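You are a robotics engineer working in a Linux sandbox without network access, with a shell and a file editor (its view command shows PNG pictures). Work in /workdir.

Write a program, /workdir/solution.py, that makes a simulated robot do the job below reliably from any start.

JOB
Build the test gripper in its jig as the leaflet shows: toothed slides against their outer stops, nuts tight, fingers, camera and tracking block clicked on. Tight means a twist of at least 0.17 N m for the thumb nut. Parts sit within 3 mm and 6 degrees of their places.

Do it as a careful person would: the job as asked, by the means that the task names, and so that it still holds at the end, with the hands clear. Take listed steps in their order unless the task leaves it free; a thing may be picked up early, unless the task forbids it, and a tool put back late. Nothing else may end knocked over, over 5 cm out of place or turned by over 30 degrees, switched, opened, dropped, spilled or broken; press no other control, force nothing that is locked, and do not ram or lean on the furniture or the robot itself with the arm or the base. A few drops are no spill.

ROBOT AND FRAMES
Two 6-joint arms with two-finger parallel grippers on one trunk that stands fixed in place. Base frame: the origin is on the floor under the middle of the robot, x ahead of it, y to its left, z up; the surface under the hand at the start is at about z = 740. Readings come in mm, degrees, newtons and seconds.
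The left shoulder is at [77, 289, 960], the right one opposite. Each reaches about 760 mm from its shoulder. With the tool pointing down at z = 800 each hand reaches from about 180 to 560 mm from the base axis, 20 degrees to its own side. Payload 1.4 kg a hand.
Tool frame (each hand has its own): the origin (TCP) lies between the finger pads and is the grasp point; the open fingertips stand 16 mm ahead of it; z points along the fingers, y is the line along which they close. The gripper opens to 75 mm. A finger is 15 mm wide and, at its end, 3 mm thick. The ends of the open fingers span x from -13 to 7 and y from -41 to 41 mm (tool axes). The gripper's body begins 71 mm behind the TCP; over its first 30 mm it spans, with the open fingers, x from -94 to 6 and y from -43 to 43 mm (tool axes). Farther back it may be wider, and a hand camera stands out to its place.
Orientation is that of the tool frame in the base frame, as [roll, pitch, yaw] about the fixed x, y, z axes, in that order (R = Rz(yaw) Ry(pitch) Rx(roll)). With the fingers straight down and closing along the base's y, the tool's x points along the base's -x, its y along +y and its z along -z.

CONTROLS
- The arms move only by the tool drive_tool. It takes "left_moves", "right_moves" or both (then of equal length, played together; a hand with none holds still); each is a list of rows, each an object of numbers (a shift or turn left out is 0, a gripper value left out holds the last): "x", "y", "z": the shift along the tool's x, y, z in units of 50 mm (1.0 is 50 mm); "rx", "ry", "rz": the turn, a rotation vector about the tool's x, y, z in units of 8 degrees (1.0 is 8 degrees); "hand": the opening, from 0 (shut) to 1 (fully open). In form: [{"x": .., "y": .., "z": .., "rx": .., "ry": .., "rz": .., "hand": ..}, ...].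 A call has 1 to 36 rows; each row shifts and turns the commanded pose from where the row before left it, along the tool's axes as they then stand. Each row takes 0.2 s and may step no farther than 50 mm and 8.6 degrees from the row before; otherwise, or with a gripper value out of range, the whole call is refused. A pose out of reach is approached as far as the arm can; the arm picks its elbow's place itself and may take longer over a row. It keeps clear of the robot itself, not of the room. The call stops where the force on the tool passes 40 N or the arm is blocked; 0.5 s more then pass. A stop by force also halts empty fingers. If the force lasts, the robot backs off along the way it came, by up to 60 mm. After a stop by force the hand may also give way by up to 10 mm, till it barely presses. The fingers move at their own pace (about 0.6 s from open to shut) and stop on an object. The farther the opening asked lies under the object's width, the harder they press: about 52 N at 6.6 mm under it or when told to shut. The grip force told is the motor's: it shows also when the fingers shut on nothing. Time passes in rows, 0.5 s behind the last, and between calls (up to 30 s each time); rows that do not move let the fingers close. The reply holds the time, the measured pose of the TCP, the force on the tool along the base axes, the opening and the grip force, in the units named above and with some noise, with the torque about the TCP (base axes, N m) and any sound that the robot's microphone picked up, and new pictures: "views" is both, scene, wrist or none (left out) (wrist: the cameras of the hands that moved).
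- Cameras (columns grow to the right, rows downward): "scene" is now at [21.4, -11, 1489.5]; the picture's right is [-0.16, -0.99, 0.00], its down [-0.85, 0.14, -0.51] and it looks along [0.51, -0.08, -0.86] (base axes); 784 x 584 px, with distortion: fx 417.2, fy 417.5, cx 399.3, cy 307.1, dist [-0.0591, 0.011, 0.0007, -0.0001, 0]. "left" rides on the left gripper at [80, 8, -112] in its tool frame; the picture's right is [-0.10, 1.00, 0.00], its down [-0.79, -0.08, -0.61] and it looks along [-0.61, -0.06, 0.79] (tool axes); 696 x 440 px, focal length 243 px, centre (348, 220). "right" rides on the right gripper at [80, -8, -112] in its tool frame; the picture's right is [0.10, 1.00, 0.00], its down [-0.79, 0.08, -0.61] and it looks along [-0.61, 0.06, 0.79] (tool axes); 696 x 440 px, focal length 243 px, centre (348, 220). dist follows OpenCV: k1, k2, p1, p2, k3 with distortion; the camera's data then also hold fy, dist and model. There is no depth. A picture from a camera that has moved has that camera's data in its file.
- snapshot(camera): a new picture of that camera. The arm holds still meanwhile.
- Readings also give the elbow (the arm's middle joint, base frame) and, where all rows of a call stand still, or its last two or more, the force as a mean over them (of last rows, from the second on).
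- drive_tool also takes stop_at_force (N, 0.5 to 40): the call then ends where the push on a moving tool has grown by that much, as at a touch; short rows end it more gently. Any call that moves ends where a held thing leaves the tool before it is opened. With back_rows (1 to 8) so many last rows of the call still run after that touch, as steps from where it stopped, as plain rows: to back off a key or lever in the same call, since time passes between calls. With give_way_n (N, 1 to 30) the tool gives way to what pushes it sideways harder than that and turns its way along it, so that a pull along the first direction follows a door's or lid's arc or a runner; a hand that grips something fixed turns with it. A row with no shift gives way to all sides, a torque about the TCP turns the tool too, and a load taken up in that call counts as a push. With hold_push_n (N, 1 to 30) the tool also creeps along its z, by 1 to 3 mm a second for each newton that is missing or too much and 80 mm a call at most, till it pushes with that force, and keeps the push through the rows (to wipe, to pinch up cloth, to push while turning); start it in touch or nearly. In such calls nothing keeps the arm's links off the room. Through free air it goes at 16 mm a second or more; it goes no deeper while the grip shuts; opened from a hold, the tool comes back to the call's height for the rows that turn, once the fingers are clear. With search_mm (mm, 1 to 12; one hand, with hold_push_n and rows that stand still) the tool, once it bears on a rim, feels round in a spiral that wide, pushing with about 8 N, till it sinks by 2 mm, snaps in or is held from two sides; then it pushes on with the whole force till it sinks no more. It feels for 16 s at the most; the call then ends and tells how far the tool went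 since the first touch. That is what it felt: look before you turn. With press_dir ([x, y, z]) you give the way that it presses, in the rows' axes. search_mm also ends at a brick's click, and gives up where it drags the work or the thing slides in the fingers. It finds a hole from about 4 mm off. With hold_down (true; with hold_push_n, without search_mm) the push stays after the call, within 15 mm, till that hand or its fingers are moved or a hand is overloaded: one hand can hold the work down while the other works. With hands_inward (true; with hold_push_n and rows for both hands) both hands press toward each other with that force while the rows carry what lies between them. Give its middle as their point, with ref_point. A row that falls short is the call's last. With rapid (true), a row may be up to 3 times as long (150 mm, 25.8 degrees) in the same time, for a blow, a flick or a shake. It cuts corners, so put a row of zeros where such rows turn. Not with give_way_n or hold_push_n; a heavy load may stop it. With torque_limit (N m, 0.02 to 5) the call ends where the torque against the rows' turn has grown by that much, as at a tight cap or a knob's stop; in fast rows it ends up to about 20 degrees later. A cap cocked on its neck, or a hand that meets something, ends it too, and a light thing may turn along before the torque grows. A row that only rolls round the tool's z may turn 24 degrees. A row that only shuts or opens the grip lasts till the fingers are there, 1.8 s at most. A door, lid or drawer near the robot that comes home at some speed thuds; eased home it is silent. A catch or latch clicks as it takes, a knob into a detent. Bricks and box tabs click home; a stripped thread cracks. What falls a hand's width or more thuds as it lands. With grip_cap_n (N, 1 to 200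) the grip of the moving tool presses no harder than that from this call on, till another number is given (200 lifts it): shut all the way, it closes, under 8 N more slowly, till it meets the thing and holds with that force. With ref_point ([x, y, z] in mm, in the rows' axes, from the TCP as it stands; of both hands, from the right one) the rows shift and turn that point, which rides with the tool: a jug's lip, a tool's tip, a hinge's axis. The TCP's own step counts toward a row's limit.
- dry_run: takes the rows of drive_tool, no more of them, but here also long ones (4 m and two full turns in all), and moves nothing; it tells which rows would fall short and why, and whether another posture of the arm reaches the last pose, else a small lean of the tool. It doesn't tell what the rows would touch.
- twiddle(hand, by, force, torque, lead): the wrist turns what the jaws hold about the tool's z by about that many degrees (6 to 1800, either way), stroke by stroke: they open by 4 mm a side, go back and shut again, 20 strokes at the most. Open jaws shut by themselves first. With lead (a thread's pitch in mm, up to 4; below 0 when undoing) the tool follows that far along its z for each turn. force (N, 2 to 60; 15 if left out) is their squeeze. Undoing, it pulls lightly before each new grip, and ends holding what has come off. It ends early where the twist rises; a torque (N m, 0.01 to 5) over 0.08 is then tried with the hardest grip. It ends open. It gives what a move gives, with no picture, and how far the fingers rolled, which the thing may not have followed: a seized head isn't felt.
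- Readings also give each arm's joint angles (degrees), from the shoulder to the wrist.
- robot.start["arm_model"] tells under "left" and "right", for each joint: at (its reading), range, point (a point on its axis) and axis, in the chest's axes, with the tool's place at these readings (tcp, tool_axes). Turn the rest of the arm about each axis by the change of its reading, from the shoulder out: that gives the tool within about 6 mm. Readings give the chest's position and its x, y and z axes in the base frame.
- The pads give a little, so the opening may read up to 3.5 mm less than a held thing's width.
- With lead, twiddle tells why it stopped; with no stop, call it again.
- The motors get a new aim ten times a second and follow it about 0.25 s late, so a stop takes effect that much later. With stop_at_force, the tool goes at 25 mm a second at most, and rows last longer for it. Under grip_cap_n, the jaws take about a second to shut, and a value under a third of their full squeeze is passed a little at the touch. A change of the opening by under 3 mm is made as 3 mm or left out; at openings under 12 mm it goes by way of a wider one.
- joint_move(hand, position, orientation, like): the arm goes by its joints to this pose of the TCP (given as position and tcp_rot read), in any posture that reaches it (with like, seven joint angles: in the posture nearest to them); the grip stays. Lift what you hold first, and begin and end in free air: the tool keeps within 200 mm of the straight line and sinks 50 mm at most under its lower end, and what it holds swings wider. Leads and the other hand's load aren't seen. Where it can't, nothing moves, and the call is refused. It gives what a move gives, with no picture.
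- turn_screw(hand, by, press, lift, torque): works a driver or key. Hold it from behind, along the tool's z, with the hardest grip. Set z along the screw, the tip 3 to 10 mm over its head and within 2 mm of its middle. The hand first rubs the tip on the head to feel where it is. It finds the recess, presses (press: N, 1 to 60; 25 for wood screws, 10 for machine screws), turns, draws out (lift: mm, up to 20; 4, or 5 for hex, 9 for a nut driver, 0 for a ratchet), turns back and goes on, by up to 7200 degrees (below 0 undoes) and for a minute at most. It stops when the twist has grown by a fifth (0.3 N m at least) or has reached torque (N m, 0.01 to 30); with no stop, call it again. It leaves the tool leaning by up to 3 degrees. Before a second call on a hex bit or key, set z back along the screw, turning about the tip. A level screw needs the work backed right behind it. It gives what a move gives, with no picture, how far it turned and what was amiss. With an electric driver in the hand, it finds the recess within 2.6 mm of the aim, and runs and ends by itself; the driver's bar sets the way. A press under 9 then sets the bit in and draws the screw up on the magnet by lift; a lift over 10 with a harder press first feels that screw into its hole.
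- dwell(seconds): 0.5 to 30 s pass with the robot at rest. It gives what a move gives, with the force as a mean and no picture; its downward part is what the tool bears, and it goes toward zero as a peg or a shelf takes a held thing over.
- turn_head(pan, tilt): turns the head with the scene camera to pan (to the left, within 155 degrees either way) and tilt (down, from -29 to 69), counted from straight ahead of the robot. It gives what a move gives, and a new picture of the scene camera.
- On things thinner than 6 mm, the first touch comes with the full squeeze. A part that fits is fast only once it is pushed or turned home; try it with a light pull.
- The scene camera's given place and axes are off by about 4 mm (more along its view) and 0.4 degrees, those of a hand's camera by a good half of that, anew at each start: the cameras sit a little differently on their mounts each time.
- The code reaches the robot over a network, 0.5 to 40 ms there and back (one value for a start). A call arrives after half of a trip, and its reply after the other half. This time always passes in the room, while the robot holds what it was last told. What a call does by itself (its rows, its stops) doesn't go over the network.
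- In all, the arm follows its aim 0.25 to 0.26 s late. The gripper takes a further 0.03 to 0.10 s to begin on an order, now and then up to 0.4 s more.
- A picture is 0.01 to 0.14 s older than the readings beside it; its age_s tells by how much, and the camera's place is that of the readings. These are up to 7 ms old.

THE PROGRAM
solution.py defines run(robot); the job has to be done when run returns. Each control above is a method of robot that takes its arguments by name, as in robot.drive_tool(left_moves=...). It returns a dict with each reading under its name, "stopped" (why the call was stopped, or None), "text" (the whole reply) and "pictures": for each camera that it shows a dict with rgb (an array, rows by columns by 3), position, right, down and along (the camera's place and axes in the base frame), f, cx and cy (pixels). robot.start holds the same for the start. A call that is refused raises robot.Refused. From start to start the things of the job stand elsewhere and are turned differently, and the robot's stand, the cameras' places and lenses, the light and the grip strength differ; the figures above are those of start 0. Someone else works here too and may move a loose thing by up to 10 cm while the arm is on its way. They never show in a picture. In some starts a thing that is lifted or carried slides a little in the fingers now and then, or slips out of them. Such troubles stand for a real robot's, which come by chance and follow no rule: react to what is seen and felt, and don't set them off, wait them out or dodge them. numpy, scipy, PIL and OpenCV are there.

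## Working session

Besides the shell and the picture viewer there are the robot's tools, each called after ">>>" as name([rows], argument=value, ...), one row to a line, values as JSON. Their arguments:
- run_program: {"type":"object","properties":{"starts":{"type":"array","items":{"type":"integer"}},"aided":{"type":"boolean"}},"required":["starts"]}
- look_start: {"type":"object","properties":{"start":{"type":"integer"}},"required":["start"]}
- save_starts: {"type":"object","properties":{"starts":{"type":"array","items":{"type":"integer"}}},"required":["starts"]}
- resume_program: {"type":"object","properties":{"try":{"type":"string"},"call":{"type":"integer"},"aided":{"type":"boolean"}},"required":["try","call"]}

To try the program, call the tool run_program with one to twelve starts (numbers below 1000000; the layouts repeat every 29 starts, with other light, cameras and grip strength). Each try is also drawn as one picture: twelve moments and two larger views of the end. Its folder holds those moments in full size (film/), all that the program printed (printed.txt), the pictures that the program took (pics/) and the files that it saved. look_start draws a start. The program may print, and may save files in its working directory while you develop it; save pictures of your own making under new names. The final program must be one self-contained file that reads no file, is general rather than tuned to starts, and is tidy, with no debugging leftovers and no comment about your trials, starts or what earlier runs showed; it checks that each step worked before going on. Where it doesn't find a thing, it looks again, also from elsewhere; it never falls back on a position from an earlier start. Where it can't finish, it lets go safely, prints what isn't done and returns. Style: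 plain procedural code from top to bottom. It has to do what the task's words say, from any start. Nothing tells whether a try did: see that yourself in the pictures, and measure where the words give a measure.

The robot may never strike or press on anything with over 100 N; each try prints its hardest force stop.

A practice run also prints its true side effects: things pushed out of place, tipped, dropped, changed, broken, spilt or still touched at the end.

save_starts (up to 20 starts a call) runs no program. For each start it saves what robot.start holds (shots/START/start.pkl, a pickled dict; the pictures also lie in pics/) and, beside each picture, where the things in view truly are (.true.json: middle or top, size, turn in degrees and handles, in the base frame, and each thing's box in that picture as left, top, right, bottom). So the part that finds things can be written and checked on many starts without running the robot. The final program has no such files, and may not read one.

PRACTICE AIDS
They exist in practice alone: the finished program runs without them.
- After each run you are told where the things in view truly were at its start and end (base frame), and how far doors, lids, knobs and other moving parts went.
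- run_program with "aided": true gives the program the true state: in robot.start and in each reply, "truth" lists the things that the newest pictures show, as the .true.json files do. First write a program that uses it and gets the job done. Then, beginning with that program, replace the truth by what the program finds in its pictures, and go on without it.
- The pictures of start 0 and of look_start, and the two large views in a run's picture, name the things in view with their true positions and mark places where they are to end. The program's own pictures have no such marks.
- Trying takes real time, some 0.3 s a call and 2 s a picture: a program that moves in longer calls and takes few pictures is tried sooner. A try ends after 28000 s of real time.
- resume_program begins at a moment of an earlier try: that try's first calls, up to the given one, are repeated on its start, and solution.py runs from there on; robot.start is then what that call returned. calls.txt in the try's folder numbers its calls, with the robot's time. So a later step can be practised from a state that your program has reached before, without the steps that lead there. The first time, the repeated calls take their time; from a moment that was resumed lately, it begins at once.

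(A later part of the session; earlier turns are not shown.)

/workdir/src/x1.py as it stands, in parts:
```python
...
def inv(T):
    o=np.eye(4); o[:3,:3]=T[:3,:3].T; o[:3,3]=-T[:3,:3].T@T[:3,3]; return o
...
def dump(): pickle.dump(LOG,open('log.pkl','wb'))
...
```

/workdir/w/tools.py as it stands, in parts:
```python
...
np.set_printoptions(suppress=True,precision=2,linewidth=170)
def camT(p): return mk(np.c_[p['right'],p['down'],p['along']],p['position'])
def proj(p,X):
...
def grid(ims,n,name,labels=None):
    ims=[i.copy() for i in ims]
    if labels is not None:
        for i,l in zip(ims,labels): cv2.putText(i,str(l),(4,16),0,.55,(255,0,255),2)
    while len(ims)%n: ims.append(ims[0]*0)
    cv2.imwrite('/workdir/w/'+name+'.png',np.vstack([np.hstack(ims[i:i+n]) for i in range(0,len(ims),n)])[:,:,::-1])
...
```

View /workdir/w/a.png

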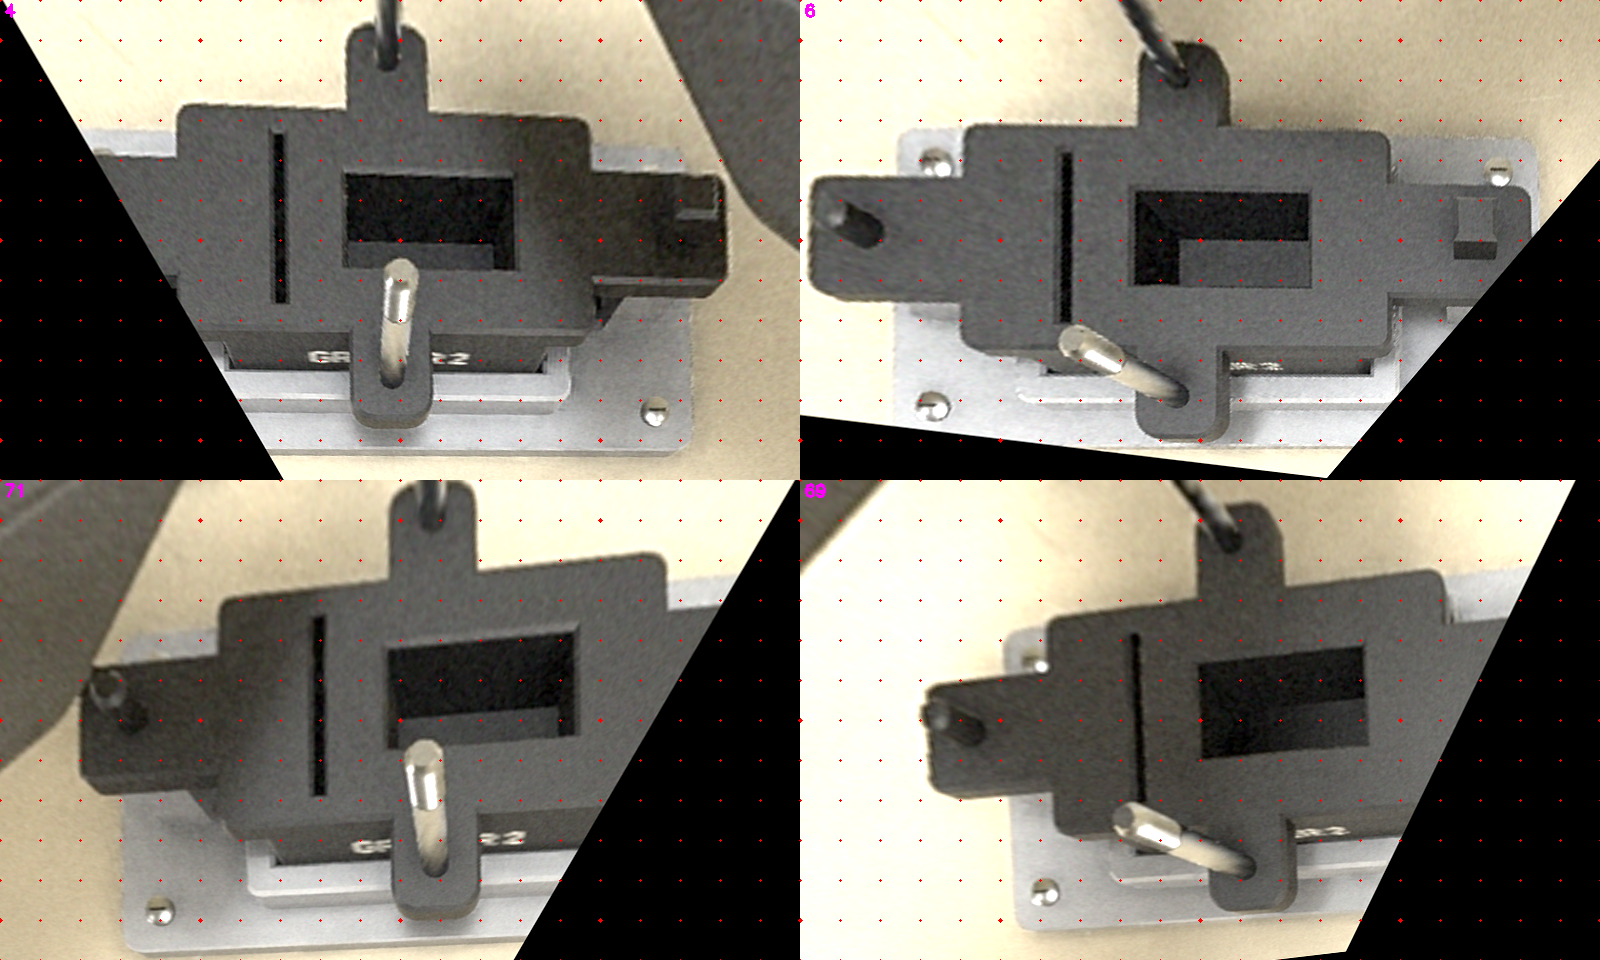

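```bash
cd /workdir; cat > src/a_geom.py <<'E'
import itertools

import cv2
import numpy as np
from scipy.spatial.transform import Rotation

# ---------------------------------------------------------------------------
# Poses: 4 x 4 matrices, millimetres and degrees
# ---------------------------------------------------------------------------

UP = np.array([0.0, 0.0, 1.0])


def pose(R=None, p=(0, 0, 0)):
    T = np.eye(4)
    if R is not None:
        T[:3, :3] = R
    T[:3, 3] = p
    return T


def shift(x=0.0, y=0.0, z=0.0):
    return pose(None, (x, y, z))


def axis_turn(i, j, degrees):
    T = np.eye(4)
    a = np.radians(degrees)
    T[i, i] = T[j, j] = np.cos(a)
    T[j, i] = np.sin(a)
    T[i, j] = -T[j, i]
    return T


def rx(degrees):
    return axis_turn(1, 2, degrees)


def ry(degrees):
    return axis_turn(2, 0, degrees)


def rz(degrees):
    return axis_turn(0, 1, degrees)


def inverse(T):
    return pose(T[:3, :3].T, -T[:3, :3].T @ T[:3, 3])


def apply(T, points):
    return np.asarray(points) @ T[:3, :3].T + T[:3, 3]


def from_twist(v):
    """Pose from a shift (first three values) and a rotation vector (last three)."""
    return pose(cv2.Rodrigues(np.radians(np.array(v[3:], float)))[0], v[:3])


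def to_twist(T):
    R = T[:3, :3]
    w = np.array([R[2, 1] - R[1, 2], R[0, 2] - R[2, 0], R[1, 0] - R[0, 1]]) / 2
    s, c = length(w), (np.trace(R) - 1) / 2
    if c < -0.9:
        return np.r_[T[:3, 3], Rotation.from_matrix(R).as_rotvec(degrees=True)]
    return np.r_[T[:3, 3], np.degrees(w * (np.arctan2(s, c) / s if s > 1e-9 else 1))]


def length(v):
    return float(np.sqrt(np.dot(v, v)))


def unit(v):
    v = np.asarray(v, float)
    return v / np.maximum(np.linalg.norm(v, axis=-1, keepdims=True), 1e-9)


def dot(a, b):
    return np.einsum("...i,...i->...", a, b)


def gap(A, B):
    """Distance and angle between two poses."""
    v = to_twist(inverse(A) @ B)
    return length(v[:3]), length(v[3:])


def heading(v):
    return float(np.degrees(np.arctan2(v[1], v[0])))


def wrap(degrees, period=360.0):
    return (degrees + period / 2) % period - period / 2


E
cat > src/b_shapes.py <<'E'
# ---------------------------------------------------------------------------
# Shapes: convex solids (they hide and collide) with sampled edges (they are seen)
# An edge sample is a row: axis point, tangent, two face normals, radius, kind.
# ---------------------------------------------------------------------------

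CREASE, SMOOTH, ROUND, MARK = 0, 1, 2, 3
EDGE_STEP = 2.0


def edge_rows(points, tangent, first, second, radius, kind):
    rows = np.zeros((len(points), 14))
    rows[:, 0:3], rows[:, 3:6], rows[:, 6:9], rows[:, 9:12] = points, tangent, first, second
    rows[:, 12], rows[:, 13] = radius, kind
    return rows


def spread(a, b, keep_off=0.5):
    """Evenly spaced points between a and b."""
    a, b = np.asarray(a, float), np.asarray(b, float)
    span = length(b - a)
    count = int(max(0.0, span - 2 * keep_off) / EDGE_STEP + 0.613)
    keep = min(0.5, keep_off / max(span, 1e-6))
    return a + np.outer(keep + (1 - 2 * keep) * (np.arange(count) + 0.5) / max(count, 1), b - a)


def contour(corners, radius):
    """Samples and outward normals of a counter-clockwise polygon with rounded corners, and the corners' arcs."""
    corners = np.array(corners, float)
    along = unit(np.roll(corners, -1, 0) - corners)
    out = np.c_[along[:, 1], -along[:, 0]]
    before = np.roll(out, 1, 0)
    centres = corners - radius * (out + before) / (1 + dot(out, before))[:, None]
    points, normals = [], []
    for i, centre in enumerate(centres):
        side = spread(centre, centres[(i + 1) % len(centres)], 0.0 if radius > 1.5 else 0.5)
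        start = heading(before[i])
        sweep = wrap(heading(out[i]) - start)
        count = int(np.radians(sweep) * radius / EDGE_STEP + 0.613) if radius > 1.5 else 0
        angles = np.radians(start + sweep * (np.arange(count) + 0.5) / max(count, 1))
        arc = np.c_[np.cos(angles), np.sin(angles)]
        points += [centre + radius * arc, side + radius * out[i]]
        normals += [arc, np.tile(out[i], (len(side), 1))]
    return np.vstack(points), np.vstack(normals), list(zip(centres, before, out))


def lifted(points, z):
    return np.c_[points, np.full(len(points), float(z))]


def prism(corners, z0, z1, radius=0.0, bevel=0.6):
    """A convex polygon drawn up from z0 to z1, with rounded corners and bevelled rims."""
    points, normals, arcs = contour(corners, radius)
    normals = lifted(normals, 0)
    tangents = np.cross(UP, normals)
    ease = 1.7 * bevel
    rows = [edge_rows(lifted(points, z) - ease * (normals + way * UP), tangents, way * UP, normals, ease, CREASE)
            for z, way in ((z0, -1), (z1, 1))]
    planes, rim = [[0, 0, 1, z1], [0, 0, -1, -z0]], []
    for centre, before, after in arcs:
        line = spread([*centre, z0], [*centre, z1], 0.4 + bevel)
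        rows.append(edge_rows(line, UP, [*before, 0], [*after, 0], radius, SMOOTH if radius > 1.5 else CREASE))
        for n in [after] + [unit(a * before + (3 - a) * after) for a in (1, 2) if radius > 1.5]:
            planes.append([*n, 0, n @ centre + radius])
        rim += [centre + radius * n for n in (before, unit(before + after), after)]
    return [dict(edges=np.vstack(rows), planes=np.array(planes, float),
                 hull=np.vstack([lifted(rim, z0), lifted(rim, z1)]))]


def rectangle(x0, x1, y0, y1):
    return [(x0, y0), (x1, y0), (x1, y1), (x0, y1)]


def box(x0, x1, y0, y1, z0, z1, radius=0.0, bevel=0.6):
    return prism(rectangle(x0, x1, y0, y1), z0, z1, radius, bevel)


def square(x, y, side, z0, z1, radius=0.0, bevel=0.6):
    return box(x - side / 2, x + side / 2, y - side / 2, y + side / 2, z0, z1, radius, bevel)


def rod(x, y, diameter, z0, z1, bevel=0.6):
    return square(x, y, diameter, z0, z1, diameter / 2 - 1e-3, bevel)


def mark(corners, z, radius=0.0):
    """The outline of a hole or of a print on a face that looks up."""
    points, normals, _ = contour(corners, radius)
    return [dict(edges=edge_rows(lifted(points, z), np.cross(UP, lifted(normals, 0)), UP, UP, 0, MARK))]


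def square_mark(x, y, side, z, radius=0.0):
    return mark(rectangle(x - side / 2, x + side / 2, y - side / 2, y + side / 2), z, radius)


def round_mark(x, y, diameter, z):
    return square_mark(x, y, diameter, z, diameter / 2 - 1e-3)


def moved(T, pieces):
    result = []
    for piece in pieces:
        edges = piece["edges"].copy()
        edges[:, :3] = apply(T, edges[:, :3])
        for i in (3, 6, 9):
            edges[:, i:i + 3] = edges[:, i:i + 3] @ T[:3, :3].T
        result.append(dict(edges=edges))
        if "planes" in piece:
            normals = piece["planes"][:, :3] @ T[:3, :3].T
            result[-1].update(planes=np.c_[normals, piece["planes"][:, 3] + normals @ T[:3, 3]],
                              hull=apply(T, piece["hull"]))
    return result


def twice(pieces):
    """The pieces and their copy half a turn round."""
    return pieces + moved(rz(180), pieces)


def solid_distance(planes, points):
    """How far points lie outside a convex solid (at least), negative inside."""
    return (points @ planes[:, :3].T - planes[:, 3]).max(-1)


def shape(pieces):
    """Joins pieces and drops the edges at which a face runs on into another piece."""
    solids = [p for p in pieces if "planes" in p]
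    kept = []
    for piece in pieces:
        e = piece["edges"]
        keep = np.ones(len(e), bool)
        for other in solids:
            if other is not piece and "planes" in piece:
                for a, b in ((e[:, 6:9], e[:, 9:12]), (e[:, 9:12], e[:, 6:9])):
                    probe = e[:, :3] + (e[:, 12:13] + 0.3) * a + np.where(e[:, 12:13] > 1.5, 0, e[:, 12:13] - 0.1) * b
                    keep &= solid_distance(other["planes"], probe) > 0
        kept.append(e[keep])
    hull = np.vstack([s["hull"] for s in solids])
    low, high = hull.min(0), hull.max(0)
    return dict(edges=np.vstack(kept), solids=solids, hull=hull, centre=(low + high) / 2,
                reach=np.linalg.norm(hull - (low + high) / 2, axis=1).max())


E
cat > src/d_edges.py <<'E'
# ---------------------------------------------------------------------------
# Fitting shapes to the edges in a picture
# ---------------------------------------------------------------------------

def make_view(picture):
    """A picture without lens distortion, with its camera's data."""
    rgb = np.ascontiguousarray(picture["rgb"])
    f, centre = float(picture["f"]), np.array([picture["cx"], picture["cy"]], float)
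    if "dist" in picture:
        lens = np.array([[f, 0, centre[0]], [0, picture.get("fy", f), centre[1]], [0, 0, 1]])
        ideal = np.array([[f, 0, centre[0]], [0, f, centre[1]], [0, 0, 1]])
        maps = cv2.initUndistortRectifyMap(lens, np.array(picture["dist"], float), None, ideal,
                                           rgb.shape[1::-1], cv2.CV_32FC1)
        rgb = cv2.remap(rgb, maps[0], maps[1], cv2.INTER_CUBIC, borderMode=cv2.BORDER_REPLICATE)
    axes = Rotation.from_matrix(np.c_[picture["right"], picture["down"], picture["along"]]).as_matrix()
    return dict(rgb=rgb, smooth=cv2.GaussianBlur(rgb.astype(np.float32), (0, 0), 0.6), f=f, centre=centre - 0.5,
                told=pose(axes, picture["position"]), cache={})


def project(view, points):
    return points[..., :2] / np.maximum(points[..., 2:], 1e-3) * view["f"] + view["centre"]


def in_picture(view, pixels, border=3):
    height, width = view["rgb"].shape[:2]
    return ((pixels >= border) & (pixels <= np.array([width, height]) - 1 - border)).all(-1)


def hidden(points, blockers, grow):
    """Which points (camera frame) lie behind one of the blockers, given as (shape, pose in the camera frame)."""
    result = np.zeros(len(points), bool)
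    rays = unit(points)
    for body, T in blockers:
        centre = apply(T, body["centre"])
        near = np.flatnonzero((np.linalg.norm(np.cross(rays, centre), axis=1) < body["reach"] + 3) & ~result)
        if not len(near):
            continue
        back = inverse(T)
        eye, ends = back[:3, 3], apply(back, points[near])
        for solid in body["solids"]:
            normals, offsets = solid["planes"][:, :3], solid["planes"][:, 3] + grow
            start = normals @ eye - offsets
            rate = (ends - eye) @ normals.T
            rate[np.abs(rate) < 1e-9] = 1e-9
            t = -start / rate
            enter = np.where(rate < 0, t, 0).max(1)
            leave = np.where(rate > 0, t, 1).min(1)
            result[near[np.maximum(enter, 0) < np.minimum(leave, 1)]] = True
    return result


def visible_edges(view, body, T, blockers=()):
    """Points, tangents, outward normals (body frame) and outline flags of the edges that the camera sees."""
    e = body["edges"]
    axis, tangent, first, second = e[:, 0:3], e[:, 3:6], e[:, 6:9], e[:, 9:12]
    radius, kind = e[:, 12:13], e[:, 13]
    eye = inverse(T)[:3, 3]
    middle = unit(first + second)
    sight = unit(eye - axis - radius * middle)
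    a, b = dot(first, sight), dot(second, sight)
    outline = (a > 0) != (b > 0)
    across = unit(np.cross(tangent, sight))
    across *= np.where(dot(across, middle) < 0, -1, 1)[:, None]
    inner = (np.minimum(a, b) > 0.12) & (kind != SMOOTH)
    points = axis + radius * np.where(outline[:, None], across, middle)
    seen = apply(T, points)
    keep = (outline | inner) & (seen[:, 2] > 15) & in_picture(view, project(view, seen))
    keep &= np.abs(dot(tangent, sight)) < 0.97
    index = np.flatnonzero(keep)
    lifted_off = apply(T, points[index] + 0.3 * sight[index] + 0.3 * middle[index])
    index = index[~hidden(lifted_off, [(body, T)], -0.45) & ~hidden(lifted_off, blockers, 0.0)]
    return points[index], tangent[index], across[index], outline[index]


def edge_directions(view, T, points, tangents, outward):
    """Pixels of edge points and the unit normals of their edges in the picture, pointing outward."""
    pixels = project(view, apply(T, points))
    along = unit(project(view, apply(T, points + 0.1 * tangents)) - pixels)
    normals = np.c_[along[:, 1], -along[:, 0]]
    side = dot(normals, project(view, apply(T, points + 0.1 * outward)) - pixels)
    return pixels, normals * np.where(side < 0, -1, 1)[:, None]


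def sample(image, pixels):
    flat = pixels.reshape(len(pixels), -1, 2).astype(np.float32)
    values = cv2.remap(image, flat, None, cv2.INTER_LINEAR, borderMode=cv2.BORDER_REPLICATE)
    return values.reshape(pixels.shape[:-1] + image.shape[2:])


def find_edges(view, pixels, normals, span):
    """Offsets along the normals to the likeliest edges within span pixels, and how distinct these are (0 to 1)."""
    steps = np.arange(-np.ceil(span) - 1, np.ceil(span) + 1.1, 0.5)
    along = np.c_[-normals[:, 1], normals[:, 0]]
    line = pixels[:, None] + steps[None, :, None] * normals[:, None]
    profile = sum(sample(view["smooth"], line + k * along[:, None]) for k in (-1.2, 0, 1.2)) / 3
    slope = np.linalg.norm(profile[:, 2:] - profile[:, :-2], axis=2)
    level = profile.mean((1, 2))[:, None]
    left, mid, right = slope[:, :-2], slope[:, 1:-1], slope[:, 2:]
    distinct = mid ** 2 / (mid ** 2 + (5 + 0.06 * level) ** 2)
    merit = np.where((mid >= left) & (mid > right), distinct * mid ** 0.35 * np.exp(-(steps[2:-2] / span) ** 2), 0)
    rows, best = np.arange(len(pixels)), merit.argmax(1)
    left, mid, right = left[rows, best], mid[rows, best], right[rows, best]
    fine = 0.25 * (left - right) / np.minimum(left - 2 * mid + right, -1e-6)
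    return steps[2:-2][best] + np.clip(fine, -0.3, 0.3), np.where(merit[rows, best] > 0, distinct[rows, best], 0)


def edge_rates(view, T, points, normals):
    """Change of the edge points' pixel offsets with a small twist of the body in its own frame."""
    seen = apply(T, points)
    pull = np.c_[normals, -dot(normals, seen[:, :2]) / seen[:, 2]] * (view["f"] / seen[:, 2:])
    pull = pull @ T[:3, :3]
    return np.c_[pull, np.radians(np.cross(points, pull))]


def edge_evidence(view, body, T, blockers, span):
    """What one picture says about a body's twist: information matrix, gradient, matched and visible edge counts."""
    points, tangents, outward, outline = visible_edges(view, body, T, blockers)
    if len(points) < 3:
        return np.zeros((6, 6)), np.zeros(6), 0.0, 0
    pixels, normals = edge_directions(view, T, points, tangents, outward)
    offsets, distinct = find_edges(view, pixels, normals, span)
    weight = distinct * np.where(outline, 1.0, 0.5) / (1 + (offsets / (0.4 * span)) ** 2) ** 2
    rates = edge_rates(view, T, points, normals)
    weight /= (0.35 + 0.25 * span) ** 2
    matched = distinct * np.exp(-(offsets / 1.1) ** 2)
    return rates.T @ (rates * weight[:, None]), rates.T @ (weight * offsets), matched.sum(), len(points)


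def edge_field(view, blur):
    """Per pixel: edge strength times the cosine and sine of twice the edge normal's angle."""
    if blur not in view["cache"]:
        image = cv2.GaussianBlur(view["rgb"].astype(np.float32), (0, 0), max(0.8, 0.6 * blur))
        gx, gy = (cv2.Sobel(image, cv2.CV_32F, *d, scale=0.125 * max(1.0, 0.7 * blur)) for d in ((1, 0), (0, 1)))
        xx, yy, xy = dot(gx, gx), dot(gy, gy), dot(gx, gy)
        scale = xx + yy + (4 + 0.08 * image.mean(2)) ** 2
        field = np.dstack([(xx - yy) / scale, 2 * xy / scale])
        view["cache"][blur] = cv2.GaussianBlur(field, (0, 0), 0.6 * blur)
    return view["cache"][blur]


def edge_scores(view, body, T, blockers, changes, blur, most=160):
    """How well the edges fit the picture (0 to 1) at each of the poses change @ T."""
    points, tangents, outward, _ = visible_edges(view, body, T, blockers)
    if len(points) < 6:
        return np.zeros(len(changes))
    pick = np.linspace(0, len(points) - 1, min(most, len(points))).astype(int)
    points = points[pick]
    _, n = edge_directions(view, T, points, tangents[pick], outward[pick])
    pixels = project(view, apply(T, points) @ changes[:, :3, :3].transpose(0, 2, 1) + changes[:, None, :3, 3])
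    doubled = np.c_[n[:, 0] ** 2 - n[:, 1] ** 2, 2 * n[:, 0] * n[:, 1]]
    return (dot(sample(edge_field(view, blur), pixels), doubled) * in_picture(view, pixels, 0)).mean(1)


E
cat > w/mfit.py <<'E'
import sys,pickle
ns={}
for f in('a_geom','b_shapes','d_edges'): exec(open(f'/workdir/src/{f}.py').read(),globals())
np.set_printoptions(suppress=True,precision=2,linewidth=170)
import tools
def refine(view,body,T,blockers=(),spans=(6,4,3,2,2,1.5,1.5),sig=(8,8,8,4,4,4)):
    """T: body in camera; prior about the camera"""
    T0=T.copy()
    for s in spans:
        H,g,m,n=edge_evidence(view,body,T,[(b,T@B) for b,B in blockers],s)
        T=T@from_twist(np.linalg.solve(H+np.diag(1/np.array(sig,float)**2),g))
    return T,m,n,H
def coarse(view,body,T,rng=7,step=.7):
    a=np.arange(-rng,rng+.01,step); G=np.array(list(itertools.product(a,a,np.arange(-6,6.1,2))))
    d=unit(apply(T,body['centre'])); u=unit(np.cross(d,[0,1,0])); v=np.cross(d,u)
    C=np.tile(np.eye(4),(len(G),1,1)); C[:,:3,:3]=Rotation.from_rotvec(G@np.array([u,v,d]),degrees=True).as_matrix()
    s=edge_scores(view,body,T,[],C,3)
    return [C[i]@T for i in np.argsort(-s)[:40:5]]
def draw(view,items,half,px=500,gain=1.7,centre=None):
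    """items: (body,T in camera,blockers)"""
    body,T,_=items[0]; c=apply(T,body['centre'] if centre is None else centre); D=length(c); d=c/D
    up=view['told'][2,:3]; r=unit(np.cross(d,up)); dn=np.cross(d,r); w,h=(px,px) if np.isscalar(px) else px
    f=w/2*D/half; Kv=np.array([[f,0,w/2],[0,f,h/2],[0,0,1]]); K=np.array([[view['f'],0,view['centre'][0]],[0,view['f'],view['centre'][1]],[0,0,1]])
    Hm=K@np.c_[r,dn,d]@np.linalg.inv(Kv)
    im=cv2.warpPerspective(view['rgb'],Hm,(w,h),flags=cv2.INTER_CUBIC|cv2.WARP_INVERSE_MAP)
    im=(255*np.clip(im/255*gain,0,1)**.8).astype('uint8')
    for body,T,bl in items:
        p,t,o,ol=visible_edges(view,body,T,bl)
        q=apply(T,p)@np.c_[r,dn,d]; q=q[:,:2]/q[:,2:]*f+[w/2,h/2]
        for (x,y),k in zip(q,ol): cv2.circle(im,(int(x*16),int(y*16)),14,(255,0,0) if k else (0,255,0),-1,cv2.LINE_AA,4)
    return im
def bundle(build,P,free,views,spans=(3,2.5,2,2,1.5,1.5),psig=3.):
    """views: list of dict(view,T); P: dict of params"""
    for s in spans:
        pieces=build(P); body=shape(pieces)
        # parameter derivatives of the edge rows, by nearest row
        from scipy.spatial import cKDTree
        D=[]
        e=body['edges']
        for k in free:
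            Q=dict(P); Q[k]+=1e-4; e2=shape(build(Q))['edges']
            if len(e2)!=len(e): e2=e2[cKDTree(e2).query(e)[1]]
            d=(e2-e)/1e-4; d[np.abs(d).max(1)>30]=0; D.append(d)
        D=np.array(D); n=len(free); N=n+6*len(views); H=np.zeros((N,N)); g=np.zeros(N); tree=None
        for i,v in enumerate(views):
            view,T=v['view'],v['T']
            b2=dict(body); idx=[]
            p,t,o,ol=visible_edges(view,body,T,v.get('bl',()))
            if len(p)<5: continue
            mid=unit(e[:,6:9]+e[:,9:12])
            # index of rows
            eye=inverse(T)[:3,3]; sight=unit(eye-e[:,:3]-e[:,12:13]*mid); ac=unit(np.cross(e[:,3:6],sight)); ac*=np.where(dot(ac,mid)<0,-1,1)[:,None]
            oo=(dot(e[:,6:9],sight)>0)!=(dot(e[:,9:12],sight)>0); nn=np.where(oo[:,None],ac,mid)
            idx=cKDTree(e[:,:3]+e[:,12:13]*nn).query(p)[1]
            px,nr=edge_directions(view,T,p,t,o); off,dis=find_edges(view,px,nr,s)
            w=dis*np.where(ol,1,.5)/(1+(off/(.4*s))**2)**2/.7**2
            r=edge_rates(view,T,p,nr); J=np.zeros((len(p),N)); J[:,n+6*i:n+6*i+6]=r
            if n: J[:,:n]=np.einsum('kij,ij->ik',D[:,idx,:3]+D[:,idx,12:13]*nn[idx],r[:,:3])
            H+=J.T@(J*w[:,None]); g+=J.T@(w*off); v['fit']=(dis*np.exp(-(off/1.1)**2)).sum()/len(p)
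        H+=np.diag(np.r_[np.full(n,1/psig**2),np.tile([.1,.1,.1,.3,.3,.3],len(views))])
        x=np.linalg.solve(H,g)
        for k,d in zip(free,x): P[k]+=d
        for i,v in enumerate(views): v['T']=v['T']@from_twist(x[n+6*i:n+6*i+6])
    sd=np.sqrt(np.diag(np.linalg.inv(H)))[:n]
    print(' '.join(f'{k}={P[k]:.2f}({e:.2f})' for k,e in zip(free,sd)),'fit',np.round([v.get('fit',0) for v in views],2))
    return P
E
cd w; cat > h1.py <<'E'
from mfit import *
def housing(P):
    top=P['top']
    p=box(-P['fx'],P['fx'],-P['fy'],P['fy'],P['fz'],top,P['fr'],P['b'])+box(-84,84,-P['wy'],P['wy'],P['fz'],top,P['wr'],P['b'])+box(-P['ex'],P['ex'],-48,48,P['fz'],top,P['er'],P['b'])
    p+=twice(rod(0,P['sy'],P['sd'],top,72,P['sb']))
    p+=mark(rectangle(P['p0'],P['p1'],-P['py'],P['py']),top-.4)+mark(rectangle(P['s0'],P['s1'],-P['sly'],P['sly']),top-.3)
    p+=rod(P['lx'],0,P['ld'],top,P['lz'])+square(P['rx'],0,P['rd'],top,P['rz'])
    p+=box(-P['bx'],P['bx'],-P['by'],P['by'],6,P['fz'],0,0)
    p+=box(-P['jx'],P['jx'],-P['jy'],P['jy'],0,P['jz'],P['jr'])+box(-P['nx'],P['nx'],-P['ny'],P['ny'],P['jz'],P['nz'],P['nr'])
    p+=twice(round_mark(P['cx'],P['cy'],P['cd'],P['jz']+.5)+round_mark(P['cx'],-P['cy'],P['cd'],P['jz']+.5))
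    p+=twice(box(P['u0'],P['u1'],-P['uy'],P['uy'],P['jz'],P['fz'],0,0))
    return p
P=dict(top=34,fx=50,fy=26,fz=29,fr=3,b=.6,wy=14,wr=3,ex=10,er=5,sy=38,sd=6,sb=1.,p0=-11,p1=31,py=12,s0=-29.5,s1=-26.5,sly=21,lx=-70,ld=7,lz=42,rx=70,rd=10,rz=42,bx=45,by=23,jx=85,jy=45,jz=6,jr=5,nx=52,ny=30,nz=16,nr=3,cx=76,cy=36,cd=8,u0=62,u1=78,uy=8)
if __name__=='__main__':
  L=pickle.load(open('../runs/007_start1/log.pkl','rb'))
  A=shift(495,30,740)@rz(-90); body=shape(housing(P)[:9]); V=[]
  for i,e in enumerate(L):
    if e.get('tg')!='jig': continue
    view=make_view(e['pic']); T=inverse(view['told'])@A
    R=[refine(view,body,c) for c in coarse(view,body,T)]
    T2,m,n,H=max(R,key=lambda r:r[1]); print(i,round(m),n,to_twist(inverse(view['told'])@A@inverse(T2)))
    V.append(dict(view=view,T=T2,i=i))
  pickle.dump(V,open('V.pkl','wb'))
  body=shape(housing(P))
  tools.grid([draw(V[k]['view'],[(body,V[k]['T'],())],110,(800,520),2) for k in(3,6,10,12)],2,'a')
E
time python3 h1.py
```

```text
1 217 422 [-5.19 -3.78 -2.03 -2.08  1.75 -1.28]
2 232 508 [-5.1  -5.83 -1.89 -1.93  1.27 -2.57]
3 229 520 [-4.09 -3.54 -0.68 -1.45  0.68 -3.26]
4 216 504 [ 2.15 -4.5   1.01 -1.19 -1.29 -2.07]
5 280 552 [-0.87 -1.98  2.37 -0.16 -1.49 -3.01]
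6 229 559 [-2.13 -0.94  1.37 -0.35 -0.36 -0.95]
7 244 534 [-1.05 -0.76  4.17  0.27 -1.97 -1.89]
8 302 535 [-2.18  2.73 -1.24  2.5   0.56 -1.99]
68 167 395 [10.69 -1.22  1.72 -2.5  -3.39  4.13]
69 144 481 [ 5.56 -0.25  2.7   0.78 -1.68  6.16]
70 163 517 [ 4.21 -1.7   2.64  0.32 -1.92  6.46]
71 163 477 [ 1.7  -5.36  4.65 -1.23  0.89  4.68]
72 219 555 [-0.95  0.16  4.85  2.11  1.96  5.77]
73 149 551 [-1.25  3.9   2.03  0.52  0.56  2.19]
74 194 524 [ 3.16  1.23  2.42  1.35 -0.22  3.39]
75 239 530 [ 2.83 -4.96  1.75  1.72 -1.57  3.22]
real	0m3.288s
user	0m2.920s
sys	0m0.520s
```

View /workdir/w/a.png

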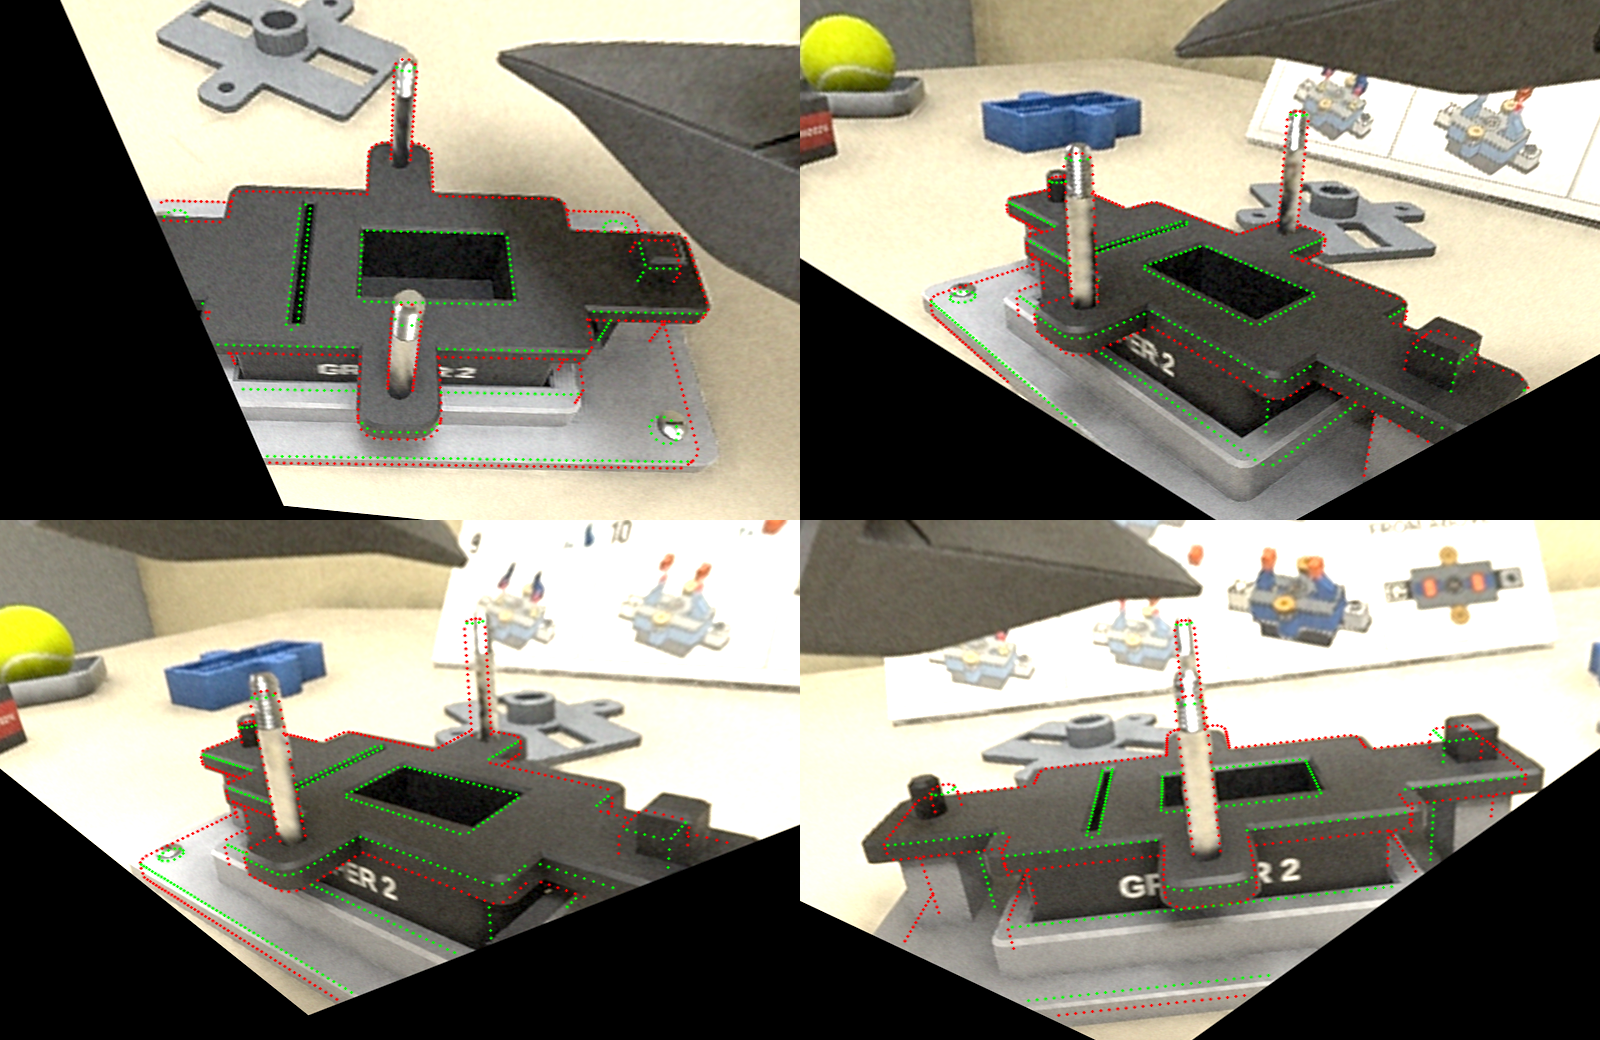

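```bash
cd /workdir/w; cat > h2.py <<'E'
from h1 import *
P.update(lx=-72,rx=72,jx=90,jy=44,cx=80,cy=35,nx=50,ny=30,nz=18,u0=62,u1=76,fz=28.5,b=1.)
A=shift(495,30,740)@rz(-90)
V=pickle.load(open('V.pkl','rb'))
L6=pickle.load(open('../runs/006_start1/log.pkl','rb'))
def reinit(V,body):
  for v in V:
    view=v['view']; T=v.get('T',inverse(view['told'])@A); c=apply(T,body['centre'])
    S=[T]+[shift(*(c*k))@T for k in(-.06,-.03,.03,.06)]+coarse(view,body,inverse(view['told'])@A)[:3]
    R=[refine(view,body,s,spans=(8,6,4,3,2,2,1.5)) for s in S]
    v['T'],m,n,H=max(R,key=lambda r:r[1])
free=[k for k in P if k not in('top','uy')]
for it in range(3):
    reinit(V,shape(housing(P)))
    bundle(housing,P,free,V,spans=(5,4,3,2.5,2,2,1.5))
pickle.dump((P,V),open('V2.pkl','wb'))
for v in V: print(v['i'],to_twist(inverse(v['view']['told'])@A@inverse(v['T'])))
body=shape(housing(P))
tools.grid([draw(V[k]['view'],[(body,V[k]['T'],())],110,(800,520),2) for k in(4,6,14,12)],2,'a')
E
time python3 h2.py
```

```text
fx=50.21(0.05) fy=27.01(0.03) fz=28.34(0.05) fr=4.83(0.15) b=0.54(0.05) wy=14.09(0.03) wr=4.44(0.16) ex=10.07(0.03) er=6.74(0.12) sy=37.97(0.03) sd=5.72(0.03) sb=0.12(0.10) p0=-10.26(0.07) p1=30.28(0.08) py=11.25(0.04) s0=-27.26(0.05) s1=-27.25(0.05) sly=21.10(3.00) lx=-71.67(0.12) ld=7.55(0.14) lz=42.85(0.10) rx=72.00(0.13) rd=10.08(0.12) rz=42.60(0.12) bx=45.16(0.18) by=23.16(0.15) jx=90.74(0.10) jy=44.84(0.03) jz=6.08(0.03) jr=6.87(0.34) nx=49.60(0.06) ny=28.80(0.05) nz=17.35(0.05) nr=-4.09(0.50) cx=79.43(0.14) cy=34.13(0.11) cd=7.87(0.16) u0=62.69(0.11) u1=78.20(0.11) fit [0.69 0.57 0.67 0.65 0.65 0.55 0.64 0.66 0.67 0.56 0.57 0.43 0.6  0.46 0.61 0.62]
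fx=50.14(0.04) fy=27.08(0.03) fz=28.40(0.05) fr=4.80(0.14) b=0.47(0.05) wy=14.10(0.03) wr=4.47(0.15) ex=10.04(0.03) er=6.47(0.11) sy=38.04(0.03) sd=5.74(0.03) sb=0.03(0.09) p0=-10.29(0.07) p1=30.31(0.07) py=11.31(0.03) s0=-27.25(0.05) s1=-27.25(0.05) sly=21.10(3.00) lx=-70.52(0.12) ld=7.54(0.12) lz=43.56(0.11) rx=70.67(0.12) rd=10.05(0.10) rz=43.56(0.09) bx=44.99(0.16) by=23.46(0.13) jx=90.65(0.09) jy=45.09(0.03) jz=6.09(0.03) jr=6.84(0.27) nx=49.32(0.06) ny=28.53(0.03) nz=17.01(0.04) nr=-7.01(0.29) cx=79.22(0.14) cy=33.71(0.11) cd=8.14(0.16) u0=62.72(0.10) u1=78.30(0.11) fit [0.71 0.62 0.68 0.69 0.66 0.61 0.65 0.67 0.68 0.54 0.58 0.62 0.61 0.57 0.62 0.62]
fx=50.14(0.04) fy=27.08(0.03) fz=28.39(0.05) fr=4.80(0.14) b=0.48(0.05) wy=14.09(0.03) wr=4.46(0.15) ex=10.04(0.03) er=6.45(0.10) sy=38.05(0.03) sd=5.75(0.03) sb=0.04(0.09) p0=-10.29(0.07) p1=30.31(0.07) py=11.31(0.03) s0=-27.26(0.05) s1=-27.26(0.05) sly=21.10(3.00) lx=-69.98(0.07) ld=7.65(0.10) lz=44.07(0.09) rx=69.96(0.06) rd=10.02(0.07) rz=44.14(0.07) bx=44.89(0.16) by=23.56(0.13) jx=90.62(0.09) jy=45.12(0.03) jz=6.10(0.03) jr=6.77(0.28) nx=49.24(0.06) ny=28.51(0.03) nz=16.97(0.04) nr=-7.25(0.29) cx=79.14(0.14) cy=33.65(0.11) cd=8.26(0.16) u0=62.73(0.10) u1=78.28(0.11) fit [0.71 0.62 0.69 0.69 0.67 0.61 0.67 0.67 0.68 0.57 0.6  0.62 0.62 0.58 0.63 0.61]
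1 [-5.22 -5.86 -2.59 -2.53  1.87 -1.74]
2 [-4.42 -6.24 -2.64 -2.12  1.22 -2.54]
3 [-5.25 -4.12 -1.65 -1.86  1.12 -2.9 ]
4 [-3.93 -7.74 -0.81 -2.01  0.54 -2.56]
5 [-2.84 -3.61  0.4  -0.75 -0.64 -3.08]
6 [-1.32 -6.34  4.13 -1.12 -1.02 -2.6 ]
7 [-2.91 -2.9   3.28 -0.16 -1.41 -2.35]
8 [-2.29  2.75 -1.97  2.48  0.55 -2.04]
68 [ 9.61 -5.3   3.76 -2.4  -3.08  5.73]
69 [10.31 -8.07  4.72 -1.73 -2.3   6.2 ]
70 [11.09 -6.91  4.74 -1.14 -2.85  6.71]
71 [ 10.73 -10.19   9.08  -1.72  -1.29   5.61]
72 [10.15 -7.15  7.93  0.34 -0.37  5.81]
73 [ 4.73 -3.12 12.93 -0.02  0.29  4.36]
74 [ 9.17 -3.   12.36  0.77 -0.01  3.75]
75 [ 6.97 -0.59  4.69  3.15 -2.94  3.1 ]
real	0m25.247s
user	0m28.883s
sys	0m0.575s
```

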